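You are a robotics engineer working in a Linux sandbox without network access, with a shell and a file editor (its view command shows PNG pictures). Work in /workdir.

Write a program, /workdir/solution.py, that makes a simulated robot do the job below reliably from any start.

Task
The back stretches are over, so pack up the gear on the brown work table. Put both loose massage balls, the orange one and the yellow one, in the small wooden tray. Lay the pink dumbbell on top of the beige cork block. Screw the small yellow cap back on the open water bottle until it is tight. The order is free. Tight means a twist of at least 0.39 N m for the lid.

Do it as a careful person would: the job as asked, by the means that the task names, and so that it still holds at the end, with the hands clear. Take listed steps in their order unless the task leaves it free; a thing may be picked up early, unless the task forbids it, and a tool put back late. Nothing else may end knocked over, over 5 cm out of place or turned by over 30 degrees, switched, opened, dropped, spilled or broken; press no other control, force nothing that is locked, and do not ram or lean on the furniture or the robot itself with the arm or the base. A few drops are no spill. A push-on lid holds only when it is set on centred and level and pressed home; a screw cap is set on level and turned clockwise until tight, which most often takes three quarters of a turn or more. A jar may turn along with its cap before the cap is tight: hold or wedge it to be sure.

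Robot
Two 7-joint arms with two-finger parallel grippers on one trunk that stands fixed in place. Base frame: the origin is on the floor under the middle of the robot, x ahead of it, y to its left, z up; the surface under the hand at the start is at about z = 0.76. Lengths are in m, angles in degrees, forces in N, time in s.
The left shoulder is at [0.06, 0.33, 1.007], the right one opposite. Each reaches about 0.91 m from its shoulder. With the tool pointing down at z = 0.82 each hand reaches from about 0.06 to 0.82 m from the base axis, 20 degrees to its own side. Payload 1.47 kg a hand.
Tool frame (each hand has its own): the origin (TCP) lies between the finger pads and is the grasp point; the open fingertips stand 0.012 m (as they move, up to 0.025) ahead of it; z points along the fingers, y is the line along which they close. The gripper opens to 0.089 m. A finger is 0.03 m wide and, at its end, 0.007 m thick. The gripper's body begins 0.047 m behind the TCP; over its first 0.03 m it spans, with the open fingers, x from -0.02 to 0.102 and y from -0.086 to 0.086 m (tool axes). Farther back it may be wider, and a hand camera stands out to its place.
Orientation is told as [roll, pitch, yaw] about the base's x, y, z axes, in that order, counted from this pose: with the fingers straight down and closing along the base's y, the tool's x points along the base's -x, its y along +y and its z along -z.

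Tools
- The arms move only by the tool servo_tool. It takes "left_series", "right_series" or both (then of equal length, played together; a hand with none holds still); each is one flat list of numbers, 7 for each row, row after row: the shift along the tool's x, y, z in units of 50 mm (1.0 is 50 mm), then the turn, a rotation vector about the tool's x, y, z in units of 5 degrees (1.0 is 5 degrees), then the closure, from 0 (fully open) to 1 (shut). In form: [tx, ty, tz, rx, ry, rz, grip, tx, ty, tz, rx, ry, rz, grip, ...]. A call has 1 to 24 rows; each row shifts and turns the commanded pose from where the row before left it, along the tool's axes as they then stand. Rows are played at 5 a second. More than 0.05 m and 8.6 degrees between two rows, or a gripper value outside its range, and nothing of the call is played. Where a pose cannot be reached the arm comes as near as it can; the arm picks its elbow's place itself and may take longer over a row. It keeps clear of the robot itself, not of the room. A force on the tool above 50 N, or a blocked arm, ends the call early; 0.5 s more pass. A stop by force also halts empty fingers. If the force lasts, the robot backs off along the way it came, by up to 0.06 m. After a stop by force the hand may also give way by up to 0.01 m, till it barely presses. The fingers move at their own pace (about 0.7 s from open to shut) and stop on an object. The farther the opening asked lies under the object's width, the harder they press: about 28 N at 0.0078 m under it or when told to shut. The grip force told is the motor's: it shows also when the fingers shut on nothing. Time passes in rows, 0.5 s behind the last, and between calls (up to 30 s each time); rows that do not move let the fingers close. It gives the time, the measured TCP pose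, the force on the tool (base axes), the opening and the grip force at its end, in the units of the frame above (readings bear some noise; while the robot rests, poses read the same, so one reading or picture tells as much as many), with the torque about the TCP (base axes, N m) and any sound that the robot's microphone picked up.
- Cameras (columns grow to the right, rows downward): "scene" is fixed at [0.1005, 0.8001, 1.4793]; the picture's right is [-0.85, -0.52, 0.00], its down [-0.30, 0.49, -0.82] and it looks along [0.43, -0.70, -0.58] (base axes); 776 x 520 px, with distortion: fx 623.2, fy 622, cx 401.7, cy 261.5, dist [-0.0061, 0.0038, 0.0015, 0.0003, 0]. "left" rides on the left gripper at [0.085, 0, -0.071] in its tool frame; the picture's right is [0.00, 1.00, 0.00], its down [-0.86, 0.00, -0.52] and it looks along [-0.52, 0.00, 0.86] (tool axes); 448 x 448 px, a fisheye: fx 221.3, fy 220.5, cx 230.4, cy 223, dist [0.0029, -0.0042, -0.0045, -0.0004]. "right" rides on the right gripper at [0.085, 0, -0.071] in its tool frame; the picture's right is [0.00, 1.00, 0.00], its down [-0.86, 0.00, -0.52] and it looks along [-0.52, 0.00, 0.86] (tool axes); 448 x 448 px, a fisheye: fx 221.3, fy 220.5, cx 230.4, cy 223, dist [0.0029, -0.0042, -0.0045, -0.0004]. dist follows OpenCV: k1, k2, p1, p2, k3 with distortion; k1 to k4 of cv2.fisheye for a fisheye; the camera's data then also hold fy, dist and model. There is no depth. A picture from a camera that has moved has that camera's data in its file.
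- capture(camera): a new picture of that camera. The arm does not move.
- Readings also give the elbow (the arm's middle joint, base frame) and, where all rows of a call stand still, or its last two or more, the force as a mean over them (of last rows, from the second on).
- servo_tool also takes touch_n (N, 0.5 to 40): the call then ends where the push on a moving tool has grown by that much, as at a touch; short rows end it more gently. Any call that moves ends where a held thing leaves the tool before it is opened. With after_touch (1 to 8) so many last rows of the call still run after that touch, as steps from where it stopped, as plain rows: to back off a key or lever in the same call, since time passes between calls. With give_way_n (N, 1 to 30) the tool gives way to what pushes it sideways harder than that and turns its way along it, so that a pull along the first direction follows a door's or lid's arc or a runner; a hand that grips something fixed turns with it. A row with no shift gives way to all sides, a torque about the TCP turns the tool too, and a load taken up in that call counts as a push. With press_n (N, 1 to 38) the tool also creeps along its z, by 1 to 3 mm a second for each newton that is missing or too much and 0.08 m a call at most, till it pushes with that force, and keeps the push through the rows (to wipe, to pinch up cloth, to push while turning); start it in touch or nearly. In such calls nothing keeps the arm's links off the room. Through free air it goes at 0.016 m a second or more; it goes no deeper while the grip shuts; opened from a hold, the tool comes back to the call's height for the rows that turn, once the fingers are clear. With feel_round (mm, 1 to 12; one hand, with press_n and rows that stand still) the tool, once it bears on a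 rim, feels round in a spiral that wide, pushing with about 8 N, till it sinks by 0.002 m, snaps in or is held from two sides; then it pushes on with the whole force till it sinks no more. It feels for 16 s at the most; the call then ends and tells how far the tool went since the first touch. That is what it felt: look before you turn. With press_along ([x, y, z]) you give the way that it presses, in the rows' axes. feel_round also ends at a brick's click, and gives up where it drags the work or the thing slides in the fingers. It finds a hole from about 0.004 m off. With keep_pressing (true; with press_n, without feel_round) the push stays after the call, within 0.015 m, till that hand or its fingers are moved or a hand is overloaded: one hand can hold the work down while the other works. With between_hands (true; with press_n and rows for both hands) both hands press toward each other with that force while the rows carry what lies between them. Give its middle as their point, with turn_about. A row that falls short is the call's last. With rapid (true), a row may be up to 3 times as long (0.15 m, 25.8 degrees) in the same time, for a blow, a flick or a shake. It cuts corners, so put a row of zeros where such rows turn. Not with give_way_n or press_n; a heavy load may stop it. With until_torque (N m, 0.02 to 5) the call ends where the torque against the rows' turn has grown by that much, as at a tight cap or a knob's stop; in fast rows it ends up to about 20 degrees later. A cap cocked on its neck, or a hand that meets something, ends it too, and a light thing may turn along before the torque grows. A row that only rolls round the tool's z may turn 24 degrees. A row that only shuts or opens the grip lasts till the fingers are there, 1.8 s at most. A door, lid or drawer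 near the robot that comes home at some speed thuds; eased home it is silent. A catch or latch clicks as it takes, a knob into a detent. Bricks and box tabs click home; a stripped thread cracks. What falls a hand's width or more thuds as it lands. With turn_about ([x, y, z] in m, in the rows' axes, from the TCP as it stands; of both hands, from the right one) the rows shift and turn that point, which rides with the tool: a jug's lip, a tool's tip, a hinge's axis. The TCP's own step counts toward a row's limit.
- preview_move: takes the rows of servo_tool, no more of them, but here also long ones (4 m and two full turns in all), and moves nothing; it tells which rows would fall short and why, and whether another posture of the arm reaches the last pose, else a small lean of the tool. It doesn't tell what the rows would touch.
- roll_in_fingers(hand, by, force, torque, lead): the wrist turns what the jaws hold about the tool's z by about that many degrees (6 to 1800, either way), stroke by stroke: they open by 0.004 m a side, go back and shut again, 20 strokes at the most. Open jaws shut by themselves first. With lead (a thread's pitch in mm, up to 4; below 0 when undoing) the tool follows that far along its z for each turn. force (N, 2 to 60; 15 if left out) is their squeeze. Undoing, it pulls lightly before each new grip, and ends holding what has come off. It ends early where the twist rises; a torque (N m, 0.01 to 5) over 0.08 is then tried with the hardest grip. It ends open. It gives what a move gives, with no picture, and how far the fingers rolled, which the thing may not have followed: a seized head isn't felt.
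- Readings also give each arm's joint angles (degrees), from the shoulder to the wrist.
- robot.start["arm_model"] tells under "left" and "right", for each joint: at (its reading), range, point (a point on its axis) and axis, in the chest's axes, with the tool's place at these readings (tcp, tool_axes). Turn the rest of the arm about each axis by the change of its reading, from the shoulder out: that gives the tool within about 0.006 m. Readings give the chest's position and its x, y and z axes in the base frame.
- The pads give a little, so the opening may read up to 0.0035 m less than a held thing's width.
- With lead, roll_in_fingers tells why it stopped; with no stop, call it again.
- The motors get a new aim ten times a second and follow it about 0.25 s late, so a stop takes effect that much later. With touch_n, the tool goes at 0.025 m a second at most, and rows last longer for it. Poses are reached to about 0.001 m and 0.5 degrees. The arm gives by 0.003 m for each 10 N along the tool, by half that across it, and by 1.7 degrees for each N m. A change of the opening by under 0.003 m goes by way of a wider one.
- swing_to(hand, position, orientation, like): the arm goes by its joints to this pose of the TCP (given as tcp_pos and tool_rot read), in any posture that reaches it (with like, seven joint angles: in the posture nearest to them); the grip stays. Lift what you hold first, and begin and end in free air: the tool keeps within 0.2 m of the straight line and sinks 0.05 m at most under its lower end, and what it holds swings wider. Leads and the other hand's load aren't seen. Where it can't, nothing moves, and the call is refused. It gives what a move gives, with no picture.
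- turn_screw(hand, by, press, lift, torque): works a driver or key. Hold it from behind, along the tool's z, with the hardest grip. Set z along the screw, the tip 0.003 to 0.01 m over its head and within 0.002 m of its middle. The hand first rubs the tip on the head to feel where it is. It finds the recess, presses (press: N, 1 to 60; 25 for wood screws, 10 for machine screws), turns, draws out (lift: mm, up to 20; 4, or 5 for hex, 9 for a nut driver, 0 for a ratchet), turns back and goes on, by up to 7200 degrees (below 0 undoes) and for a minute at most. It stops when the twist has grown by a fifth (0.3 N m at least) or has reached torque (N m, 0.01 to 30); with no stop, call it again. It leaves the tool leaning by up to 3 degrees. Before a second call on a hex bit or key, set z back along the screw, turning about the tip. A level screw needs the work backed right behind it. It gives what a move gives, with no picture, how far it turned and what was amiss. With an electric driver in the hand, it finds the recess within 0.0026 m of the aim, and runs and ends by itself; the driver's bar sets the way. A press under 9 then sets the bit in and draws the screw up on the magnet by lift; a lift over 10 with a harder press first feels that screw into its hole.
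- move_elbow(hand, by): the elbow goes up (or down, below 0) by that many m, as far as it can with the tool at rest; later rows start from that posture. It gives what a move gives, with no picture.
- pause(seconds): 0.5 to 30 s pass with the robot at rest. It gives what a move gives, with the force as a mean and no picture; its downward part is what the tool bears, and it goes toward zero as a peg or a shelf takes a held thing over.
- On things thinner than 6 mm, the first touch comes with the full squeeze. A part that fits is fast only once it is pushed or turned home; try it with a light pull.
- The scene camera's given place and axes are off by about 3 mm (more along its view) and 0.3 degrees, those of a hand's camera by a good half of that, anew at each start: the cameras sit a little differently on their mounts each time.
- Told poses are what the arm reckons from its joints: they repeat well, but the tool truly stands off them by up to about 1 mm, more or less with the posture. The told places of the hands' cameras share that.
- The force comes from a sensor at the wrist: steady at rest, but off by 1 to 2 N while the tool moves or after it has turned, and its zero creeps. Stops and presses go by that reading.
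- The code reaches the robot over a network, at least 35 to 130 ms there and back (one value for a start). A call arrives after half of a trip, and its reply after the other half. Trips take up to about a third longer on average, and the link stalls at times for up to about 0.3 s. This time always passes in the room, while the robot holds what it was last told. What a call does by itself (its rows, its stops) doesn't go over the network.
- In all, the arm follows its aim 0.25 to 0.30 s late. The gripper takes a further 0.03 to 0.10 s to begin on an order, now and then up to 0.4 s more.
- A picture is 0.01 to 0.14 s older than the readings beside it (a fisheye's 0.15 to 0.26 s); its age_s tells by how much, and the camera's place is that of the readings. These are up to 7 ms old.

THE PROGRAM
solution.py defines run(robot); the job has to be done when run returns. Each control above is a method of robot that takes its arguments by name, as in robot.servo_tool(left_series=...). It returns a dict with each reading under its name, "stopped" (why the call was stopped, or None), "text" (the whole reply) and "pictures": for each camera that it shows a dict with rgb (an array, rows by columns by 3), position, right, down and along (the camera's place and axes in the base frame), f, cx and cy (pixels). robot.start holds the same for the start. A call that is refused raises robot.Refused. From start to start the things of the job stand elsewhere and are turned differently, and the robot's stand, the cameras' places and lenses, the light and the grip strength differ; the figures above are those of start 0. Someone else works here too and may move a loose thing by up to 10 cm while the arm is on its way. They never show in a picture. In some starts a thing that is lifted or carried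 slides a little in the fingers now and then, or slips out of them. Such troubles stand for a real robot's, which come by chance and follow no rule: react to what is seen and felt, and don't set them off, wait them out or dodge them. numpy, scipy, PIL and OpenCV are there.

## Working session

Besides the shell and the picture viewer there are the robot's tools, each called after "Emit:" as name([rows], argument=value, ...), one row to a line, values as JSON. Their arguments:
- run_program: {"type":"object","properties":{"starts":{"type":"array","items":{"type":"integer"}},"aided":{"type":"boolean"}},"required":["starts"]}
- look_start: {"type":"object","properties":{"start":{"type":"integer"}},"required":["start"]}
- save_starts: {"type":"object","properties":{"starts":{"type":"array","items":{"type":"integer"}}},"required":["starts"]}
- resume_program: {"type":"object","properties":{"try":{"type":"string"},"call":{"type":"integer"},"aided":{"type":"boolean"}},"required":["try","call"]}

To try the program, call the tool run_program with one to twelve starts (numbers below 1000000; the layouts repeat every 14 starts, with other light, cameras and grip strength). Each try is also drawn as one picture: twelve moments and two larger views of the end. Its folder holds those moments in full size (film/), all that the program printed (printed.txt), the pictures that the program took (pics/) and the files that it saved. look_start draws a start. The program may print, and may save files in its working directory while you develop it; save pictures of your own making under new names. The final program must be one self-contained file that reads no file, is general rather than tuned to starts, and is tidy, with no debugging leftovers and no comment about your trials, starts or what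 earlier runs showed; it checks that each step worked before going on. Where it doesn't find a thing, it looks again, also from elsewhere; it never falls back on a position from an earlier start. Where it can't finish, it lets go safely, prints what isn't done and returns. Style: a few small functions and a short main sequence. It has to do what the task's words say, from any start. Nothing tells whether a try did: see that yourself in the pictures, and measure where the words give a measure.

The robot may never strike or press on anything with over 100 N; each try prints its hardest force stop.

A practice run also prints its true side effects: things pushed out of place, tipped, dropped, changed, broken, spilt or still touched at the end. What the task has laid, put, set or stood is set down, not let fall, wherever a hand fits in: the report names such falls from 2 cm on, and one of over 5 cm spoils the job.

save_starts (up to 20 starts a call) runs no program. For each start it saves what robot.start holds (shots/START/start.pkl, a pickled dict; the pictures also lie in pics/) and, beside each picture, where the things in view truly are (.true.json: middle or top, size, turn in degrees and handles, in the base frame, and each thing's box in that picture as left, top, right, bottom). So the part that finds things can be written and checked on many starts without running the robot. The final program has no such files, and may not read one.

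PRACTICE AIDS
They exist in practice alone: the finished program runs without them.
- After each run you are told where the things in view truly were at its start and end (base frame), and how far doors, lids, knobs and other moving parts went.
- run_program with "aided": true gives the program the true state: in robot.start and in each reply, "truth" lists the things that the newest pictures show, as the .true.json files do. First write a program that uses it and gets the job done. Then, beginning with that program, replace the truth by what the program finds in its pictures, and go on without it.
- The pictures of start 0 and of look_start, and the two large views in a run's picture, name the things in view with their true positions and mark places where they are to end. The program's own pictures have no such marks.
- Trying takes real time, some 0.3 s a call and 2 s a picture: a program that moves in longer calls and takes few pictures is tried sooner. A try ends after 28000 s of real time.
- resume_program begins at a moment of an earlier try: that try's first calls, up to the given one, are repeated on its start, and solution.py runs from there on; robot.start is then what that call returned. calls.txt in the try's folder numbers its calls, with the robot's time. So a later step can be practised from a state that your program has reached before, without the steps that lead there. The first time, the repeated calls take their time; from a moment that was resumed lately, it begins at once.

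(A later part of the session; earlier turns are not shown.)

View /workdir/dev/m.png

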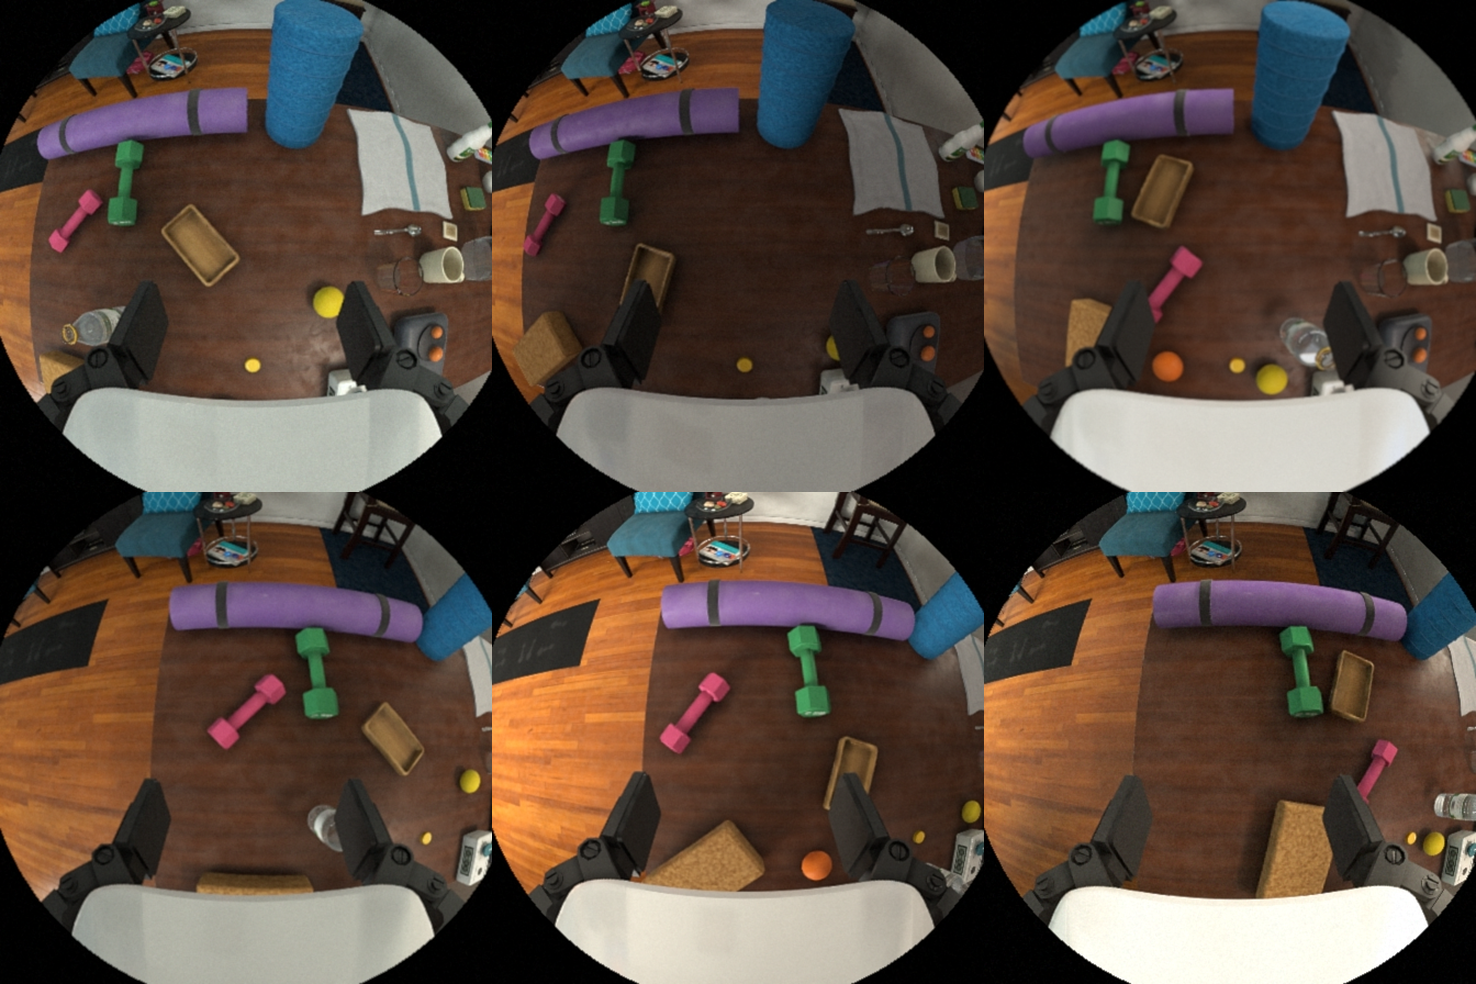

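```bash
cd /workdir; ls; ls src dev runs; wc -l src/*; cat src/10_head.py
```

```text
dev
pics
runs
shots
solution.py
src
start0
dev:
base.py
carve.py
colors.py
dbg.py
exp_cap.py
kin0.py
link1.npy
link2.npy
link3.npy
link4.npy
link5.npy
link6.npy
list.py
m.png
m0.png
m1.png
m2.png
mont.py
null.py
ov.py
run1.py
showcarve.py
t.py
truthlib.py
vt.py

runs:
002_start0
003_start14
003_start4
004_start0
005_start0
006_start0
007_start0
008_start0
009_start11
009_start13
009_start16
009_start3
009_start6
009_start9

src:
10_head.py
20_vision.py
30_rig.py
  198 src/10_head.py
  180 src/20_vision.py
  208 src/30_rig.py
  586 total
"""Packs up the gear: balls into the tray, cap onto the bottle, dumbbell onto the cork block.

A thing's place is (x, y, height of its foot, turn). Lengths are in m and angles in radians.
"""
from collections import namedtuple
from functools import cache
from itertools import pairwise, product

import cv2
import numpy as np
from scipy import ndimage
from scipy.sparse.csgraph import dijkstra
from scipy.spatial.distance import cdist
from scipy.spatial.transform import Rotation

HANDS = ("left", "right")
OTHER = {"left": "right", "right": "left"}
BALLS = ("orange ball", "yellow ball")
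UP = np.array([0.0, 0.0, 1.0])
FINGERS_DOWN = np.diag([-1.0, 1.0, -1.0])
DEG = np.pi / 180
ROUND = np.linspace(0, 2 * np.pi, 25)
TABLE = 0.76
WIDE = 0.089
LIFT = 0.045

BALL_R = 0.0315
TRAY, TRAY_FLOOR = (0.16, 0.09, 0.028), 0.006
BLOCK = (0.228, 0.12, 0.076)
HANDLE_R, HANDLE_Z = 0.014, 0.025
CAP_R, CAP_H = 0.016, 0.013
BOTTLE_R, BOTTLE_H = 0.032, 0.213
RING_R, RING_Z = (0.0125, 0.0155), (0.1965, 0.2015)
SUPPORTS = ("block", "tray")
OBLONG = (*SUPPORTS, "dumbbell")

# The space over the table that is searched and mapped.
CELL = 0.01
GRID = np.moveaxis(np.mgrid[0.3:1.2:CELL, -0.7:0.62:CELL, TABLE:TABLE + 0.42:CELL], 0, -1)

# Ramps (from no to yes) for the lower end of the hue, its upper end, the saturation and the brightness.
COLOURS = {
    "orange ball": ((8, 13), (38, 32), (0.64, 0.74), (0.7, 1.2)),
    "yellow ball": ((33, 40), (75, 66), (0.35, 0.55), (0.5, 0.9)),
    "cap": ((30, 38), (72, 64), (0.3, 0.5), (0.5, 0.9)),
    "bottle": ((28, 36), (72, 64), (0.25, 0.5), (0.7, 1.2)),
    "dumbbell": ((-42, -32), (2, -6), (0.3, 0.45), (0.4, 0.7)),
    "block": ((24, 28), (44, 39), (0.28, 0.38), (0.6, 1.0)),
    "tray": ((23.5, 27.5), (44, 39), (0.25, 0.35), (0.4, 0.9)),
    "label": ((-92, -91), (272, 271), (0.4, 0.25), (0.8, 1.2)),
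    "ground": ((-2, 5), (44, 39), (0.15, 0.25), (0.2, 0.4)),
}

# Rounded boxes in each thing's own frame: middle, half sizes, rounding.
SOLIDS = {
    **{ball: [((0, 0, BALL_R), (0, 0, 0), BALL_R)] for ball in BALLS},
    "tray": [((0, 0, TRAY[2] / 2), np.divide(TRAY, 2) - 0.005, 0.005)],
    "block": [((0, 0, BLOCK[2] / 2), np.divide(BLOCK, 2) - 0.007, 0.007)],
    "dumbbell": [((x, 0, HANDLE_Z), (0.01, 0.019, 0.015), 0.01) for x in (-0.068, 0.068)]
    + [((0, 0, HANDLE_Z), (0.05, 0, 0), HANDLE_R)],
    "cap": [((0, 0, 0), (0, 0, 0), CAP_R)],
    "bottle": [((0, 0, 0.075), (0, 0, 0.075), BOTTLE_R), ((0, 0, 0.18), (0, 0, 0.02), 0.018)],
}

# Capsules round the arm in each link's own frame: link, one end, the other end, radius.
LINKS = [
    (1, (0, 0, 0), (0, 0, 0.08), 0.06), (1, (0.07, 0, 0.07), (0.16, 0, 0), 0.06),
    (2, (-0.08, 0, 0), (0, 0.052, 0), 0.062), (3, (0, 0, -0.075), (0.085, 0.078, -0.065), 0.058),
    (3, (0.09, 0.078, -0.01), (0.17, 0.078, 0), 0.057), (4, (-0.11, 0, -0.03), (0, 0, -0.04), 0.053),
    (5, (0, 0, 0.018), (0, 0.076, 0), 0.055), (5, (0.04, 0.076, 0), (0.1, 0.076, 0), 0.05),
    (6, (0, -0.015, -0.112), (0, 0.015, -0.112), 0.042), (6, (0, -0.03, -0.075), (0, 0.03, -0.075), 0.033),
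    (6, (-0.035, -0.01, -0.1), (-0.035, 0.01, -0.1), 0.025), (6, (0.055, 0, -0.108), (0.089, 0, -0.081), 0.023),
]

Choice = namedtuple("Choice", "cost hand position axes posture outside")


class Trouble(Exception):
    """A step did not go as planned."""


# ---------------------------------------------------------------- geometry

def unit(v):
    return v / np.linalg.norm(v, axis=-1, keepdims=True)


def turn(vector):
    return Rotation.from_rotvec(vector).as_matrix()


def turn_between(a, b):
    return Rotation.from_matrix(b @ np.swapaxes(a, -1, -2)).as_rotvec()


def aim(heading, tilt, spin):
    """Tool axes with the fingers tilted from straight down toward heading; camera on top at spin 0."""
    return turn(heading * UP) @ turn([0, -tilt, 0]) @ np.diag([1.0, -1.0, -1.0]) @ turn(spin * UP)


def placed(points, place):
    return np.asarray(points) @ turn(place[3] * UP).T + place[:3]


def apart(a, b):
    return np.linalg.norm(a[:2] - b[:2])


def fingertip(opening):
    """How far the fingertips stand ahead of the TCP; they swing on links."""
    return np.sqrt(0.055 ** 2 - (opening / 2 - 0.009) ** 2) - 0.03


def distance_to(name, place, points):
    local = (points - place[:3]) @ turn(place[3] * UP)
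    gaps = [np.linalg.norm(np.maximum(abs(local - middle) - half, 0), axis=-1) - rounding
            for middle, half, rounding in SOLIDS[name]]
    return np.min(gaps, axis=0)


class Arm:
    """One arm's kinematics and shape. Joint angles come in batches, one posture to a row."""

    def __init__(self, start, hand):
        model, chest, axes = start["arm_model"][hand], start["chest position"], np.array(start["chest axes"])
        self.side = 1 if hand == "right" else -1
        self.zero = np.radians(model["at"])
        self.low, self.high = (np.radians(model["range"]) + [8 * DEG, -8 * DEG]).T
        self.low[3], self.high[5] = 34 * DEG, 125 * DEG  # no straight elbow, no folded wrist
        self.points, self.axes = model["point"] @ axes + chest, unit(model["axis"] @ axes)
        self.tcp = model["tcp"] @ axes + chest
        self.tool_axes = Rotation.from_matrix((model["tool_axes"] @ axes).T).as_matrix()
        self.shoulder = self.points[0]
        frames = self.link_frames()
        self.hull = np.array([[link, *(frames[link][0] + p @ frames[link][1]), radius]
                              for link, a, b, radius in LINKS for p in np.linspace(a, b, 3)])

    def link_frames(self):
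        shoulder, _, upper, elbow, wrist, _, flange = self.points

        def frame(origin, along, toward, joint):
            return origin, np.array([along, unit(toward - (toward @ along) * along), self.side * self.axes[joint]])

        arm, forearm = unit(upper - shoulder), self.axes[4] * np.sign(self.axes[4] @ (wrist - elbow))
        return {1: frame(shoulder, arm, elbow - upper, 1), 2: frame(upper, arm, elbow - upper, 3),
                3: frame(elbow, forearm, wrist - elbow, 3), 4: frame(wrist, forearm, wrist - elbow, 5),
                5: frame(wrist, self.tool_axes[:, 2], flange - wrist, 5), 6: (self.tcp, self.tool_axes.T)}

    def bearing(self, point):
        return np.arctan2(point[..., 1] - self.shoulder[1], point[..., 0] - self.shoulder[0])

    def links(self, q):
        """Each link's turn and shift away from the model's posture."""
        turns = turn(((q - self.zero)[..., None] * self.axes).reshape(-1, 3)).reshape(-1, 7, 3, 3)
        shifts = self.points - np.einsum("nlij,lj->nli", turns, self.points)
        for i in range(1, 7):
            shifts[:, i] = shifts[:, i - 1] + np.einsum("nij,nj->ni", turns[:, i - 1], shifts[:, i])
            turns[:, i] = turns[:, i - 1] @ turns[:, i]
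        return turns, shifts

    def tool(self, q):
        turns, shifts = self.links(q)
        return turns[:, 6] @ self.tcp + shifts[:, 6], turns[:, 6] @ self.tool_axes

    def solve(self, q, position, axes, rounds=4, ease=np.ones(7)):
        """Goes from q to the tool poses by least joint motion, as the servo does; tells which got there."""
        for _ in range(rounds):
            turns, shifts = self.links(q)
            tcp = turns[:, 6] @ self.tcp + shifts[:, 6]
            error = np.hstack([position - tcp, 0.3 * turn_between(turns[:, 6] @ self.tool_axes, axes)])
            hinges = np.einsum("nlij,lj->nli", turns, self.axes)
            levers = tcp[:, None] - np.einsum("nlij,lj->nli", turns, self.points) - shifts
            jacobian = np.concatenate([np.cross(hinges, levers), 0.3 * hinges], axis=2)
            eased = jacobian * np.asarray(ease)[:, None]
            step = (eased @ np.linalg.solve(jacobian.mT @ eased + 1e-5 * np.eye(6), error[..., None]))[..., 0]
            q = q + step / np.maximum(1, abs(step).max(axis=1, keepdims=True) / 0.4)
        return q, (np.linalg.norm(error, axis=1) < 5e-4) & ((q > self.low) & (q < self.high)).all(axis=1)

    def posture(self, position, axes, swivel=0.0, wrist=0.0):
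        """Elbow-up postures for the tool poses."""
        q = np.tile([0, 0.3, swivel, 1.9, wrist, 1.0, 0], (len(position), 1))
        q[:, 0] = self.side * self.bearing(position) - swivel
        q, _ = self.solve(q, position, axes, 25, (1, 1, 0.02, 1, 1, 1, 20))
        q[:, 4::2] = (q[:, 4::2] + np.pi) % (2 * np.pi) - np.pi
        return self.solve(q, position, axes)

    def spheres(self, q, opening, load=()):
        """Middles and radii of spheres round the arm, its fingers and a load (x, y, z, radius in tool axes)."""
        finger = [(-0.009, 0.004, 0.006, 0.006), (0.009, 0.004, 0.006, 0.006), (-0.007, 0.008, 0.025, 0.009),
                  (0.007, 0.008, 0.025, 0.009), (0, 0.014, 0.046, 0.015), (0, 0.026, 0.072, 0.018)]
        hand = np.array([(x, side * (opening / 2 + out), fingertip(opening) - back, radius)
                         for x, out, back, radius in finger for side in (-1, 1)] + list(load))
        hull = np.vstack([self.hull, np.c_[[6] * len(hand), self.tcp + hand[:, :3] @ self.tool_axes.T, hand[:, 3]]])
        turns, shifts = self.links(q)
        link = hull[:, 0].astype(int)
        return np.einsum("nsij,sj->nsi", turns[:, link], hull[:, 1:4]) + shifts[:, link], hull[:, 4]
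```

```bash
cd /workdir; cat src/20_vision.py
```

```text
# ---------------------------------------------------------------- vision

def band(radii, heights, angles):
    return np.array([(r * np.cos(a), r * np.sin(a), z) for r, z, a in product(radii, heights, angles)])


@cache
def sphere():
    return np.vstack([band([np.cos(a)], [np.sin(a)], ROUND) for a in np.linspace(-1.4, 1.4, 9)])


@cache
def coloured_parts(name):
    """Points on the convex parts that bear a thing's colour; of the clear bottle, that is its neck ring."""
    if name == "cap":
        return [band([CAP_R], (0, CAP_H - 0.001), ROUND)]
    if name == "bottle":
        return [band(RING_R, RING_Z, ROUND[i:i + 3]) for i in range(0, 24, 2)]
    return [np.vstack([corner + rounding * sphere()
                       for corner in np.unique(middle + np.array([*product((-1, 1), repeat=3)]) * half, axis=0)])
            for middle, half, rounding in SOLIDS[name]]


def silhouette(parts, size):
    """Fills the convex parts, given in pixels, on a square picture."""
    picture = np.zeros((4 * size, 4 * size), np.uint8)
    for part in parts:
        cv2.fillConvexPoly(picture, cv2.convexHull(np.round(32 * part + 12).astype(np.int32)), 255, shift=3)
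    return cv2.resize(picture, (size, size), interpolation=cv2.INTER_AREA) / np.float32(255)


def ramp(values, zero, one):
    return np.clip((values - zero) / (one - zero), 0, 1)


class View:
    """A picture with its camera. Hue and brightness are counted against those of the bare table in it."""

    def __init__(self, camera, robot_spheres):
        self.camera, self.position = camera, np.asarray(camera["position"])
        smooth = cv2.GaussianBlur(camera["rgb"].astype(np.float32) / 255, (0, 0), 0.7)
        hue, self.saturation, value = cv2.split(cv2.cvtColor(smooth, cv2.COLOR_RGB2HSV))
        hue = (hue + 90) % 360 - 90
        samples = self.sample(cv2.merge([hue, self.saturation, value]), GRID[8:-20, 20:-20, 0]).reshape(-1, 3)
        wood = samples[(abs(samples[:, 0] - 18) < 9) & (samples[:, 1] > 0.3) & (samples[:, 2] > 0.1)]
        table_hue, _, table_value = np.median(wood, axis=0) if len(wood) > 50 else (19, 0.5, 0.3)
        self.hue, self.value = hue - np.float32(0.7 * (table_hue - 19)), value / np.float32(table_value)
        self.ground, self.free = self.likeness("ground"), np.ones_like(value)
        for middle, radius in robot_spheres:
            ray = middle - self.position
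            if np.linalg.norm(ray) > radius + 0.03 and unit(ray) @ camera["along"] > 0.3:
                self.blot(self.free, middle + radius * sphere())

    def likeness(self, name):
        low, high, saturation, value = COLOURS[name]
        return (ramp(self.hue, *low) * ramp(self.hue, *high)
                * ramp(self.saturation, *saturation) * ramp(self.value, *value))

    def project(self, points):
        camera, k = self.camera, self.camera["dist"]
        x, y, z = np.moveaxis((points - self.position) @ np.c_[camera["right"], camera["down"], camera["along"]], -1, 0)
        if camera["model"] == "fisheye":
            radius = np.hypot(x, y) + 1e-9
            angle = np.arctan2(radius, z)
            scale = angle * np.polyval([*k[::-1], 1], np.minimum(angle, 1.4) ** 2) / radius
            x, y = x * scale, y * scale
        else:
            x, y = np.clip([x, y] / np.maximum(z, 1e-3), -2, 2)
            r2 = x * x + y * y
            scale = np.polyval([k[4], k[1], k[0], 1], r2) + 2 * (k[2] * y + k[3] * x)
            x, y = x * scale + k[3] * r2, y * scale + k[2] * r2
        return np.float32(np.stack([camera["f"] * x + camera["cx"], camera["fy"] * y + camera["cy"]], axis=-1))

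    def sample(self, image, sheet):
        """What an image of this view holds where a sheet of points in space shows; 0 outside it."""
        return cv2.remap(image, self.project(sheet), None, cv2.INTER_LINEAR)

    def blot(self, image, points):
        outline = cv2.convexHull(np.round(self.project(points)).astype(np.int32))
        cv2.fillConvexPoly(image, outline, 0)
        cv2.polylines(image, [outline], True, 0, 4)

    def evidence(self, name, things):
        """An image of how much each pixel has a thing's colour and how much it counts: not where it may be hidden."""
        colour = self.likeness(name)
        weight = self.free * np.clip(colour + self.ground, 1 if name in ("bottle", "cap") else 0.3, 1)
        for other, place in things.items():
            if other != name and (name in SUPPORTS or other not in SUPPORTS):
                for part in coloured_parts(other):
                    self.blot(weight, placed(part, place))
        return cv2.merge([colour, weight])


def close_up(view, evidence, name, place, size=96):
    """Cuts out the surroundings of a place: colour, weight and a function that draws the thing there."""
    points = placed(np.vstack(coloured_parts(name)), place)
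    middle = points.mean(axis=0)
    pixel = 2 * (1.2 * np.linalg.norm(points - middle, axis=1).max() + 0.009) / size
    along, depth = unit(middle - view.position), np.linalg.norm(middle - view.position)
    right = unit(np.cross(view.camera["down"], along))
    axes = np.array([right, np.cross(along, right)])
    sheet = middle + (np.mgrid[:size, :size].T - size / 2) * pixel @ axes

    def draw(at):
        rays = [placed(part, at) - view.position for part in coloured_parts(name)]
        return silhouette([ray @ axes.T / (ray @ along)[:, None] * depth / pixel + size / 2 for ray in rays], size)

    return *cv2.split(view.sample(evidence, sheet)), draw


def fit(name, views, things, place, free_height=False):
    """Moves a thing's outline until it covers its colour in the views; gives the place and the match (0 to 1)."""
    crops = [close_up(view, view.evidence(name, things), name, place) for view in views]
    free = np.diag([0.001, 0.001, 0.001, 0.015])[[True, True, free_height, name in OBLONG]]

    def misfit(at, blur):
        return np.concatenate([cv2.GaussianBlur(weight * (draw(at) - colour), (0, 0), blur).ravel()
                               for colour, weight, draw in crops])

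    for blur in (6, 5, 4, 3, 2, 2):
        slopes = np.array([misfit(place + step / 2, blur) - misfit(place - step / 2, blur) for step in free])
        steps = np.linalg.solve(slopes @ slopes.T + 1e-3 * np.eye(len(free)), slopes @ misfit(place, blur))
        place = place - np.clip(steps, -8, 8) @ free
    common, either = 0, 1
    for colour, weight, draw in crops:
        shape = draw(place)
        around = cv2.dilate(shape, np.ones((25, 25), np.uint8))
        common += (weight * np.minimum(shape, colour)).sum()
        either += (weight * around * np.maximum(shape, colour)).sum() + 0.08 * shape.sum() / len(crops)
    return place, common / either


def guesses(name, views, things, foot, count=3, cell=0.004):
    """Likely places of a thing standing at the height foot: where the views agree on its colour and footprint."""
    parts = coloured_parts(name)
    (x0, y0, _), (x1, y1, _) = GRID[0, 0, 0], GRID[-1, -1, 0]
    x, y = np.mgrid[x0:x1:cell, y0:y1:cell]

    def agreement(colour, height):
        sheet = np.dstack([x, y, np.full_like(x, foot + height)])
        shown, weight = np.moveaxis([view.sample(view.evidence(colour, things), sheet) for view in views], -1, 0)
        return (shown * weight).sum(axis=0) / (weight.sum(axis=0) + np.float32(0.1))

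    agreed, scores = agreement(name, np.vstack(parts)[:, 2].mean()), []
    headings = np.arange(0, np.pi, 10 * DEG) if name in OBLONG else [0]
    for heading in headings:
        inside = silhouette([(part @ turn(heading * UP).T)[:, 1::-1] / cell + 40 for part in parts], 81)
        around = cv2.dilate(inside, np.ones((9, 9), np.uint8)) - inside
        scores.append(cv2.filter2D(agreed ** 3, -1, inside / inside.sum() - 0.6 * around / around.sum()))
    if name == "bottle":
        body = np.prod([cv2.GaussianBlur(agreement("label", height), (0, 0), 4) for height in (0.05, 0.11)], axis=0)
        scores = [cv2.GaussianBlur(agreed ** 2, (0, 0), 3.5) * body]
    scores = np.array(scores)
    for _ in range(count):
        k, i, j = np.unravel_index(scores.argmax(), scores.shape)
        yield np.array([x[i, j], y[i, j], foot, headings[k]])
        scores[:, np.hypot(x - x[i, j], y - y[i, j]) < 0.06] = -1


def find(name, views, things, feet=(TABLE,)):
    """A thing's best place in the views, and the match."""
    return max((fit(name, views, things, guess) for foot in feet for guess in guesses(name, views, things, foot)),
               key=lambda found: found[1])


def map_clutter(views, things):
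    """The distance from each cell of GRID to whatever else stands on the table."""
    solid = np.ones(GRID.shape[:3], bool)
    for view in views:
        known = view.ground + view.likeness("dumbbell") + view.likeness("cap")
        for level in range(GRID.shape[2]):
            solid[..., level] &= view.sample(known, GRID[:, :, level]) < 0.5
    for name, place in things.items():
        solid &= distance_to(name, place, GRID) > (0.03 if name == "bottle" else 0.01)
    solid = ndimage.binary_opening(solid, np.ones((2, 2, 1)))
    solid[..., 2:] = np.logical_and.accumulate(solid[..., 2:], axis=2)
    solid[..., :2] = solid[..., 2:3]
    return (ndimage.distance_transform_edt(~solid) - 0.7) * CELL
```

```bash
cd /workdir; cat src/30_rig.py
```

```text
# ---------------------------------------------------------------- the robot and what it knows

class Rig:
    """The robot's newest readings, the places of the things and the plain moves."""

    def __init__(self, robot):
        self.robot, self.readings = robot, dict(robot.start)
        self.arms = {hand: Arm(robot.start, hand) for hand in HANDS}
        self.closure = dict.fromkeys(HANDS, 0.0)
        self.load = dict.fromkeys(HANDS, ())
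        self.things, self.clutter = {}, None
        self.random = np.random.default_rng(0)

    def call(self, control, **arguments):
        try:
            reply = getattr(self.robot, control)(**arguments)
        except self.robot.Refused as refusal:
            raise Trouble(f"{control} was refused: {refusal}") from refusal
        self.readings.update(reply)
        return reply

    def picture(self, camera):
        return self.call("capture", camera=camera)["pictures"][camera]

    def pose(self, hand):
        angles = Rotation.from_euler("xyz", self.readings[f"{hand}_tool_rot"], degrees=True)
        return np.array(self.readings[f"{hand}_tcp_pos"]), angles.as_matrix() @ FINGERS_DOWN

    def joints(self, hand):
        return np.radians([self.readings[f"{hand}_joint angles"]])

    def opening(self, hand):
        return self.readings[f"{hand}_grip_width"]

    def play(self, hand, steps, **options):
        """Plays steps (shift and turn in tool axes); tells why they were stopped, if they were."""
        rows = np.c_[np.divide(steps, [0.05] * 3 + [5 * DEG] * 3), [self.closure[hand]] * len(steps)]
        for first in range(0, len(rows), 24):
            reply = self.call("servo_tool", **{f"{hand}_series": rows[first:first + 24].ravel().tolist()}, **options)
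            if reply["stopped"]:
                return reply["stopped"]
        return None

    def grip(self, hand, opening):
        self.closure[hand] = 1 - min(opening / WIDE, 1)
        self.play(hand, np.zeros((2, 6)))
        return self.opening(hand)

    def feel(self, hand, *poses, pace=0.03, **options):
        """Goes in straight lines through the poses; tells why it was stopped, if it was."""
        (position, axes), steps = self.pose(hand), []
        for goal, goal_axes in poses:
            shift, twist = goal - position, turn_between(axes, goal_axes)
            count = int(max(np.linalg.norm(shift) / pace, np.linalg.norm(twist) / (7 * DEG))) + 1
            for i in range(count):
                now = turn(twist * i / count) @ axes
                steps.append(np.r_[shift @ now, twist @ now] / count)
            position, axes = goal, goal_axes
        return self.play(hand, steps, **options)

    def move(self, hand, *poses, **options):
        stopped = self.feel(hand, *poses, **options)
        if stopped or np.linalg.norm(self.pose(hand)[0] - poses[-1][0]) > 0.008:
            raise Trouble(f"the {hand} hand did not arrive: {stopped or 'it fell short'}")

    def body(self, hand):
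        middles, radii = self.arms[hand].spheres(self.joints(hand), self.opening(hand), self.load[hand])
        return middles[0], radii

    def clearance(self, hand, q, opening, load=(), without=(), other=None):
        """The least gap between each posture and the table, the things, the clutter and the other arm."""
        middles, radii = self.arms[hand].spheres(q, opening, load)
        others, other_radii = other or self.body(OTHER[hand])
        gaps = [(cdist(middles.reshape(-1, 3), others) - other_radii).min(axis=1).reshape(middles.shape[:2])]
        gaps += [distance_to(name, place, middles) for name, place in self.things.items() if name not in without]
        if self.clutter is not None:
            gaps.append(ndimage.map_coordinates(self.clutter, ((middles - GRID[0, 0, 0]) / CELL).T,
                                                order=1, mode="nearest").T)
        above_table = (middles[..., 2] - radii > TABLE).all(axis=1)
        return np.where(above_table, (np.min(gaps, axis=0) - radii).min(axis=1), -1.0)


# ---------------------------------------------------------------- planning

def crowding(gap):
    """The cost of passing things closely; endless where they are touched."""
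    return np.where(gap > 0, 3 * np.maximum(1 - gap / 0.025, 0) ** 2, np.inf)


def strain(arm, q):
    """The cost of postures near the joints' ends."""
    return (np.maximum(1 - np.minimum(q - arm.low, arm.high - q) / 0.4, 0) ** 2).sum(axis=1)


def trace(rig, hand, q, position, axes, steps, opening, **setting):
    """Foresees straight moves from postures q: the postures at the end and the least gaps on the way."""
    arm = rig.arms[hand]
    q = np.broadcast_to(q, (len(position), 7))
    start, start_axes = arm.tool(q)
    twist, gap = turn_between(start_axes, axes), np.full(len(q), np.inf)
    for part in np.arange(1, steps + 1) / steps:
        q, reached = arm.solve(q, start + part * (position - start), turn(part * twist) @ start_axes)
        gap = np.minimum(gap, np.where(reached, rig.clearance(hand, q, opening, **setting), -1))
    return q, gap


def raised(arm, q):
    """Postures above this one, each higher and a little nearer the shoulder than the last."""
    (position,), axes = arm.tool(q)
    inward = unit((arm.shoulder - position) * [1, 1, 0]) * (apart(arm.shoulder, position) > 0.55)
    for rise in (0.07, 0.14, 0.21, 0.28):
        q, reached = arm.solve(q, position + rise * (UP + 0.4 * inward), axes, 8)
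        if reached[0]:
            yield q


def plan_swing(rig, hand, start, goal):
    """Postures that lead clear of everything from start to goal, found on a small roadmap."""
    arm, opening, load = rig.arms[hand], rig.opening(hand), rig.load[hand]
    nodes = np.vstack([start, goal, rest_posture(arm), *raised(arm, start), *raised(arm, goal)])
    allowance = max(0.003 - rig.clearance(hand, start, opening, load)[0], 0)
    for _ in range(4):
        a, b = np.triu_indices(len(nodes), 1)
        ways = np.linspace(nodes[a], nodes[b], 32, axis=1)
        gaps = rig.clearance(hand, ways.reshape(-1, 7), opening, load).reshape(len(a), -1)
        cost = np.zeros((len(nodes),) * 2)
        cost[a, b] = (0.5 + 0.3 * abs(nodes[a] - nodes[b]).max(axis=1) + crowding(gaps.min(axis=1) + allowance * (a == 0))
                      + 20 * np.maximum(0.04 - gaps[:, 6:-6].min(axis=1), 0))
        total, onward = dijkstra(cost, directed=False, indices=1, return_predecessors=True)
        if np.isfinite(total[0]):
            route = [0]
            while route[-1] != 1:
                route.append(onward[route[-1]])
            return nodes[route]
        pairs = nodes[rig.random.integers(len(nodes), size=(2, 200))]
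        fresh = pairs[0] + rig.random.random((200, 7)) * (pairs[1] - pairs[0]) + rig.random.normal(0, 0.2, (200, 7))
        fresh = np.clip(fresh, arm.low, arm.high)
        nodes = np.vstack([nodes, fresh[rig.clearance(hand, fresh, opening, load) > 0.05][:10]])
    raise Trouble(f"there is no clear way for the {hand} arm")


def swing(rig, hand, goal):
    """Takes the arm by its joints to a posture."""
    arm = rig.arms[hand]
    if abs(goal - rig.joints(hand)).max() < 0.01:
        return
    for a, b in pairwise(plan_swing(rig, hand, rig.joints(hand), goal)):
        postures = np.linspace(a, b, int(abs(b - a)[:6].max() / (80 * DEG)) + 2)[1:]
        for q, position, axes in zip(postures, *arm.tool(postures)):
            angles = Rotation.from_matrix(axes @ FINGERS_DOWN).as_euler("xyz", degrees=True)
            reply = rig.call("swing_to", hand=hand, position=position.tolist(), orientation=angles.tolist(),
                             like=np.degrees(q).tolist())
            if reply["stopped"]:
                raise Trouble(f"the {hand} arm was stopped: {reply['stopped']}")


def rest_posture(arm):
    position = arm.shoulder + [0.3, -0.08 * arm.side, 0.15]
    return arm.posture(position[None], aim(arm.bearing(position), 0.1, 0)[None])[0]


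def rest(rig, hand):
    swing(rig, hand, rest_posture(rig.arms[hand]))


def way_out(axes):
    """The direction in which a hand leaves a thing: between straight up and straight back."""
    return unit(UP - axes[..., 2])


def rank_poses(rig, hand, poses, opening, back, **setting):
    """Sorts (position, axes, cost) by how well the hand gets in and out; adds the postures there and outside."""
    arm = rig.arms[hand]
    position, axes, cost = map(np.array, zip(*poses))
    q, reached = arm.posture(position, axes)
    position, axes, cost, q = position[reached], axes[reached], cost[reached], q[reached]
    if not reached.any():
        return []
    outside, gap = trace(rig, hand, q, position + back * way_out(axes), axes, 4, opening, **setting)
    gap = np.minimum(gap, rig.clearance(hand, q, opening, **setting))
    cost = cost + crowding(gap) + np.maximum(strain(arm, q), strain(arm, outside))
    return [Choice(cost[i], hand, position[i], axes[i], q[[i]], outside[[i]])
            for i in np.argsort(cost) if np.isfinite(cost[i])]


def plan_carry(rig, name, q, goals, opening, load):
    """The lowest clear route from posture q to just above one of the goals: its cost, its poses and that goal."""
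    hand = goals[0].hand
    (start,), (start_axes,) = rig.arms[hand].tool(q)
    routes = []
    for goal, rise, aside in product(goals, (0, 0.05, 0.12, 0.2), (0, -0.1, 0.1, -0.2, 0.2)):
        lifted, end = start + LIFT * UP, goal.position + LIFT * UP
        level = max(lifted[2], end[2]) + rise
        across = unit(np.cross(end - start + [1e-6, 0, 0], UP))
        corners = [lifted + rise * way_out(start_axes), np.r_[((start + end) / 2 + aside * across)[:2], level],
                   end + rise * way_out(goal.axes), end]
        halfway = turn(turn_between(start_axes, goal.axes) / 2) @ start_axes
        poses = [(lifted, start_axes), *zip(corners, (start_axes, halfway, goal.axes, goal.axes))]
        routes.append((goal.cost + 8 * rise + 2 * abs(aside), poses, goal))
    gap, worst = np.inf, 0
    for leg, steps in enumerate((1, 4, 12, 12, 4)):
        position, axes = map(np.array, zip(*(poses[leg] for _, poses, _ in routes)))
        q, leg_gap = trace(rig, hand, q, position, axes, steps, opening, load=load, without=[name])
        gap, worst = np.minimum(gap, leg_gap), np.maximum(worst, strain(rig.arms[hand], q))
    costs = [cost for cost, _, _ in routes] + crowding(gap) + worst
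    return (costs.min(), *routes[costs.argmin()][1:])
```

```bash
cd /workdir; for f in dev/truthlib.py dev/dbg.py dev/exp_cap.py dev/run1.py dev/vt.py dev/t.py dev/mont.py; do echo "=== $f"; cat $f; done
```

```text
=== dev/truthlib.py
def truth_things(lst, old=None):
    out={}
    balls=[t for t in lst if t['name']=='massage ball']
    for t in lst:
        n={'wooden tray':'tray','cork block':'block','dumbbell':'dumbbell','water bottle':'bottle','lid':'cap'}.get(t['name'])
        if n: out[n]=np.array([*t['centre'][:2],t['foot_top_z'][0],np.radians(t['yaw']+(90 if n=='dumbbell' else 0))])
    if len(balls)==2:
        for n,t in zip(BALLS,balls): out[n]=np.array([*t['centre'][:2],t['centre'][2]-BALL_R,0])
    return out
def brief(o,hand=None):
    drop=('chest','left_elbow','right_elbow','right joints','left joints','stops so')+((OTHER[hand],) if hand else ())
    return ' | '.join(x.replace(f'{hand}_','') for x in o['text'].split('\n') if not x.startswith(drop))
=== dev/dbg.py
import pickle,sys; _f=open("log.txt","w",buffering=1); print=lambda *a:_f.write(" ".join(map(str,a))+"\n")
np.set_printoptions(suppress=True,linewidth=200,precision=4)
_call=Rig.call
def call(self,control,**k):
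    o=_call(self,control,**k); self.n=getattr(self,'n',0)+1
    if control=='capture': pickle.dump({**self.readings},open(f'p{self.n:03d}.pkl','wb')); print(self.n,'capture',k['camera'])
    else:
        hand=k.get('hand') or ('left' if 'left_series' in k else 'right' if 'right_series' in k else None)
        print(self.n,control,hand,{a:b for a,b in k.items() if np.isscalar(b) and a!='hand'},brief(o,hand))
    return o
Rig.call=call
=== dev/exp_cap.py
def plan_hold(rig, hand, top):
    arm,bottle=rig.arms[hand],rig.things['bottle']
    poses=[(bottle[:3]+h*UP-0.005*aim(arm.bearing(bottle)+a*DEG,t*DEG,0)[:,2],aim(arm.bearing(bottle)+a*DEG,t*DEG,0),(a,t,h)) for a in range(-90,91,15) for t in (88,80) for h in (0.1,0.12)]
    P,A,C=map(np.array,zip(*poses)); best=[]
    for sw,wr in product((-0.7,0,0.7),(-2.4,-1.4,0,1.4,2.4)):
        q,ok=arm.posture(P,A,sw,wr)
        g=rig.clearance(hand,q,WIDE,without=['bottle'],other=top)
        out,g2=trace(rig,hand,q,P-0.075*A[:,:,2],A,4,WIDE,without=['bottle'],other=top)
        c=np.where(ok,crowding(np.minimum(g,g2))+strain(arm,q)+strain(arm,out)+0.05*abs(out-rig.joints(hand)).sum(1)+abs(C[:,0]-25*arm.side)*DEG,np.inf)
        best+=[(c[i],P[i],A[i],q[[i]],out[[i]],C[i],min(g[i],g2[i])) for i in range(len(c)) if np.isfinite(c[i])]
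    return sorted(best,key=lambda b:b[0])
def top_body(rig,hand):
    arm,bottle=rig.arms[hand],rig.things['bottle']
    p=bottle[:3]+(BOTTLE_H+0.012)*UP
    q,ok=arm.posture(np.tile(p,(12,1)),np.array([aim(0,0,s*30*DEG) for s in range(12)]))
    m,r=arm.spheres(q,0.042); return (m.reshape(-1,3),np.tile(r,12)),ok.sum()
=== dev/run1.py
def run(robot):
    rig=Rig(robot); rig.things=truth_things(robot.start['truth'])
    for h in HANDS: rest(rig,h)
    h='right'; arm=rig.arms[h]; cap=rig.things['cap']; bottle=rig.things['bottle']
    p=cap[:3]+(fingertip(0.032)+0.002)*UP
    c=rank_poses(rig,h,[(p,aim(arm.bearing(cap),0,s*15*DEG),abs(s)*.02) for s in range(-10,11)],0.05,0.06,without=['cap'])[0]
    rig.grip(h,0.05); swing(rig,h,c.outside); rig.picture(h)
    rig.feel(h,(c.position-0.008*UP,c.axes),touch_n=3); rig.picture(h)
    rig.move(h,(c.position,c.axes)); rig.grip(h,0); rig.picture(h)
    rig.move(h,(c.position+0.05*UP,c.axes)); rig.picture(h)
    top=bottle[:3]+(BOTTLE_H+0.028+0.03)*UP; A=aim(arm.bearing(bottle),0,0)
    rig.move(h,(np.r_[c.position[:2],top[2]],c.axes),(top,A)); rig.picture(h)
    b=plan_hold(rig,'left',top_body(rig,h)[0])[0]
    swing(rig,'left',b[4]); rig.picture('left')
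    rig.move('left',(b[1],b[2]),pace=0.015); rig.picture('left'); rig.grip('left',0.07); rig.grip('left',0); rig.picture('left'); rig.picture(h); rig.picture('scene')
    rig.move(h,(top-0.02*UP,A)); rig.picture(h); rig.picture('left')
    rig.feel(h,(top-0.05*UP,A),touch_n=3); rig.picture(h); rig.picture('left')
    rig.play(h,np.zeros((5,6)),press_n=6);rig.picture('left')
    for i in range(3):
        rig.call('roll_in_fingers',hand=h,by=360,force=20,torque=0.5,lead=3); rig.picture('left')
    rig.picture(h); rig.picture('scene')
=== dev/vt.py
import sys; sys.path.insert(0,'dev')
for f in ('src/10_head.py','src/20_vision.py','dev/truthlib.py'): exec(open(f).read())
from mont import mont
import pickle,json,time
np.set_printoptions(suppress=True,linewidth=200,precision=2)
def truth(s):
    T={}
    for k in (s%14,s%14+14,s%14+28):
        if k<40:
            for c in ('scene','left','right'):
                l=json.load(open(f'shots/{k}/pics/000_{c}.true.json'))['things']; l=[t for t in l if not(t['name']=='dumbbell' and t['size'][1]>.18)]
                for n,p in truth_things(l).items(): T.setdefault(n,p)
    if s%14==13: T['cap']=np.array([.57,-.17,.76,0])
    if s%14==3: T['cap']=np.array([.52,-.22,.76,0])
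    return T
ST={}
def start_of(s):
    if s not in ST: ST[s]=pickle.load(open(f'shots/{s}/start.pkl','rb'))
    return ST[s]
ARMS={h:Arm(start_of(0),h) for h in HANDS}
def body(o): return [x for h in HANDS for m,r in [ARMS[h].spheres(np.radians([o[h+'_joint angles']]),o[h+'_grip_width'])] for x in zip(m[0],r)]
def pview(f):
    o=pickle.load(open(f,'rb')); v=View(list(o['pictures'].values())[0],body(o)); v.o=o; return v
def views_of(s):
    st=start_of(s); V=[View(c,body(st)) for c in st['pictures'].values()]
    if s in (3,6,9,11,13,16): V+=[pview(f'runs/009_start{s}/p00{k}.pkl') for k in (3,4)]
    return V
def overlay(v,name,things,place,size=200):
    c,w,draw=close_up(v,v.evidence(name,things),name,place,size)
    rgb=np.dstack(close_up(v,v.camera['rgb'],name,place,size)[:3]).copy()
    e=(np.dstack([c,c*w,w*.4+c*w*.6])*255).astype(np.uint8)
    cs=cv2.findContours((draw(place)>.5).astype(np.uint8),cv2.RETR_LIST,cv2.CHAIN_APPROX_NONE)[0]
    for i in (rgb,e): cv2.drawContours(i,cs,-1,(0,255,0),1)
    return np.vstack([rgb,e])
ORDER=['orange ball','yellow ball','dumbbell','block','tray','bottle','cap']
if __name__=='__main__':
  R={n:[] for n in ORDER}
  for s in range(40):
    T=truth(s); t=time.time(); V=views_of(s); th={}
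    for n in ORDER:
        r=sorted([fit(n,V,th,g) for g in guesses(n,V,th,TABLE)],key=lambda x:-x[1])
        p,q=r[0]; th[n]=p; e=apart(p,T[n])*1000; a=np.degrees((p[3]-T[n][3]+np.pi/2)%np.pi-np.pi/2) if n in OBLONG else 0
        R[n].append((e,abs(a),q,max([x[1] for x in r if apart(x[0],p)>.03]+[0])))
        if e>9: print(s,n,R[n][-1],p)
  for n,v in R.items(): print(n,*[np.percentile(np.array(v)[:,i],[0,10,50,90,100]) for i in range(4)])
  print(time.time()-t)
=== dev/t.py
exec(open('dev/vt.py').read().split("if __name__")[0])
T=truth(0); ims=[];names=[]
for f,n in [('002_start0/a2','cap'),('002_start0/a7','bottle'),('002_start0/a7','dumbbell'),('002_start0/a7','block'),('002_start0/a7','orange ball'),('002_start0/a9','tray'),('002_start0/a10','tray'),('002_start0/a9','yellow ball'),('006_start0/p019','bottle'),('006_start0/p024','bottle'),('006_start0/p025','bottle'),('006_start0/p015','bottle'),('006_start0/p041','dumbbell'),('006_start0/p025','cap')]:
    v=pview(f'runs/{f}.pkl'); th=dict(T)
    if f.startswith('006'): th['cap']=np.r_[np.array(v.o['right_tcp_pos'])-0.0264*UP,0]
    p,q=fit(n,[v],th,th[n]); p2,q2=fit(n,[v],th,th[n],True)
    print(f,n,(p-th[n])*1000,round(q,2),(p2-th[n])*1000,round(q2,2)); ims.append(overlay(v,n,th,p2)); names.append(n)
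mont(ims,7,'dev/m.png',1,names)
=== dev/mont.py
import sys,pickle,numpy as np
from PIL import Image, ImageDraw
def load(f):
    if f.endswith('.pkl'):
        return Image.fromarray(list(pickle.load(open(f,'rb'))['pictures'].values())[0]['rgb'])
    return Image.open(f).convert('RGB')
def mont(ims,cols,out,scale=1,names=None):
    ims=[Image.fromarray(i) if isinstance(i,np.ndarray) else i for i in ims]
    ims=[i.resize((int(i.width*scale),int(i.height*scale)),Image.LANCZOS) for i in ims]
    w=max(i.width for i in ims);h=max(i.height for i in ims)
    M=Image.new('RGB',(w*cols,h*((len(ims)+cols-1)//cols)))
    for k,i in enumerate(ims):
        M.paste(i,(w*(k%cols),h*(k//cols)))
        if names: ImageDraw.Draw(M).text((w*(k%cols)+3,h*(k//cols)+3),str(names[k]),fill=(0,255,255))
    M.save(out)
if __name__=='__main__':
    mont([load(f) for f in sys.argv[3:]],int(sys.argv[1]),'/workdir/dev/m.png',float(sys.argv[2]),[f.split('/')[-1] for f in sys.argv[3:]])
```

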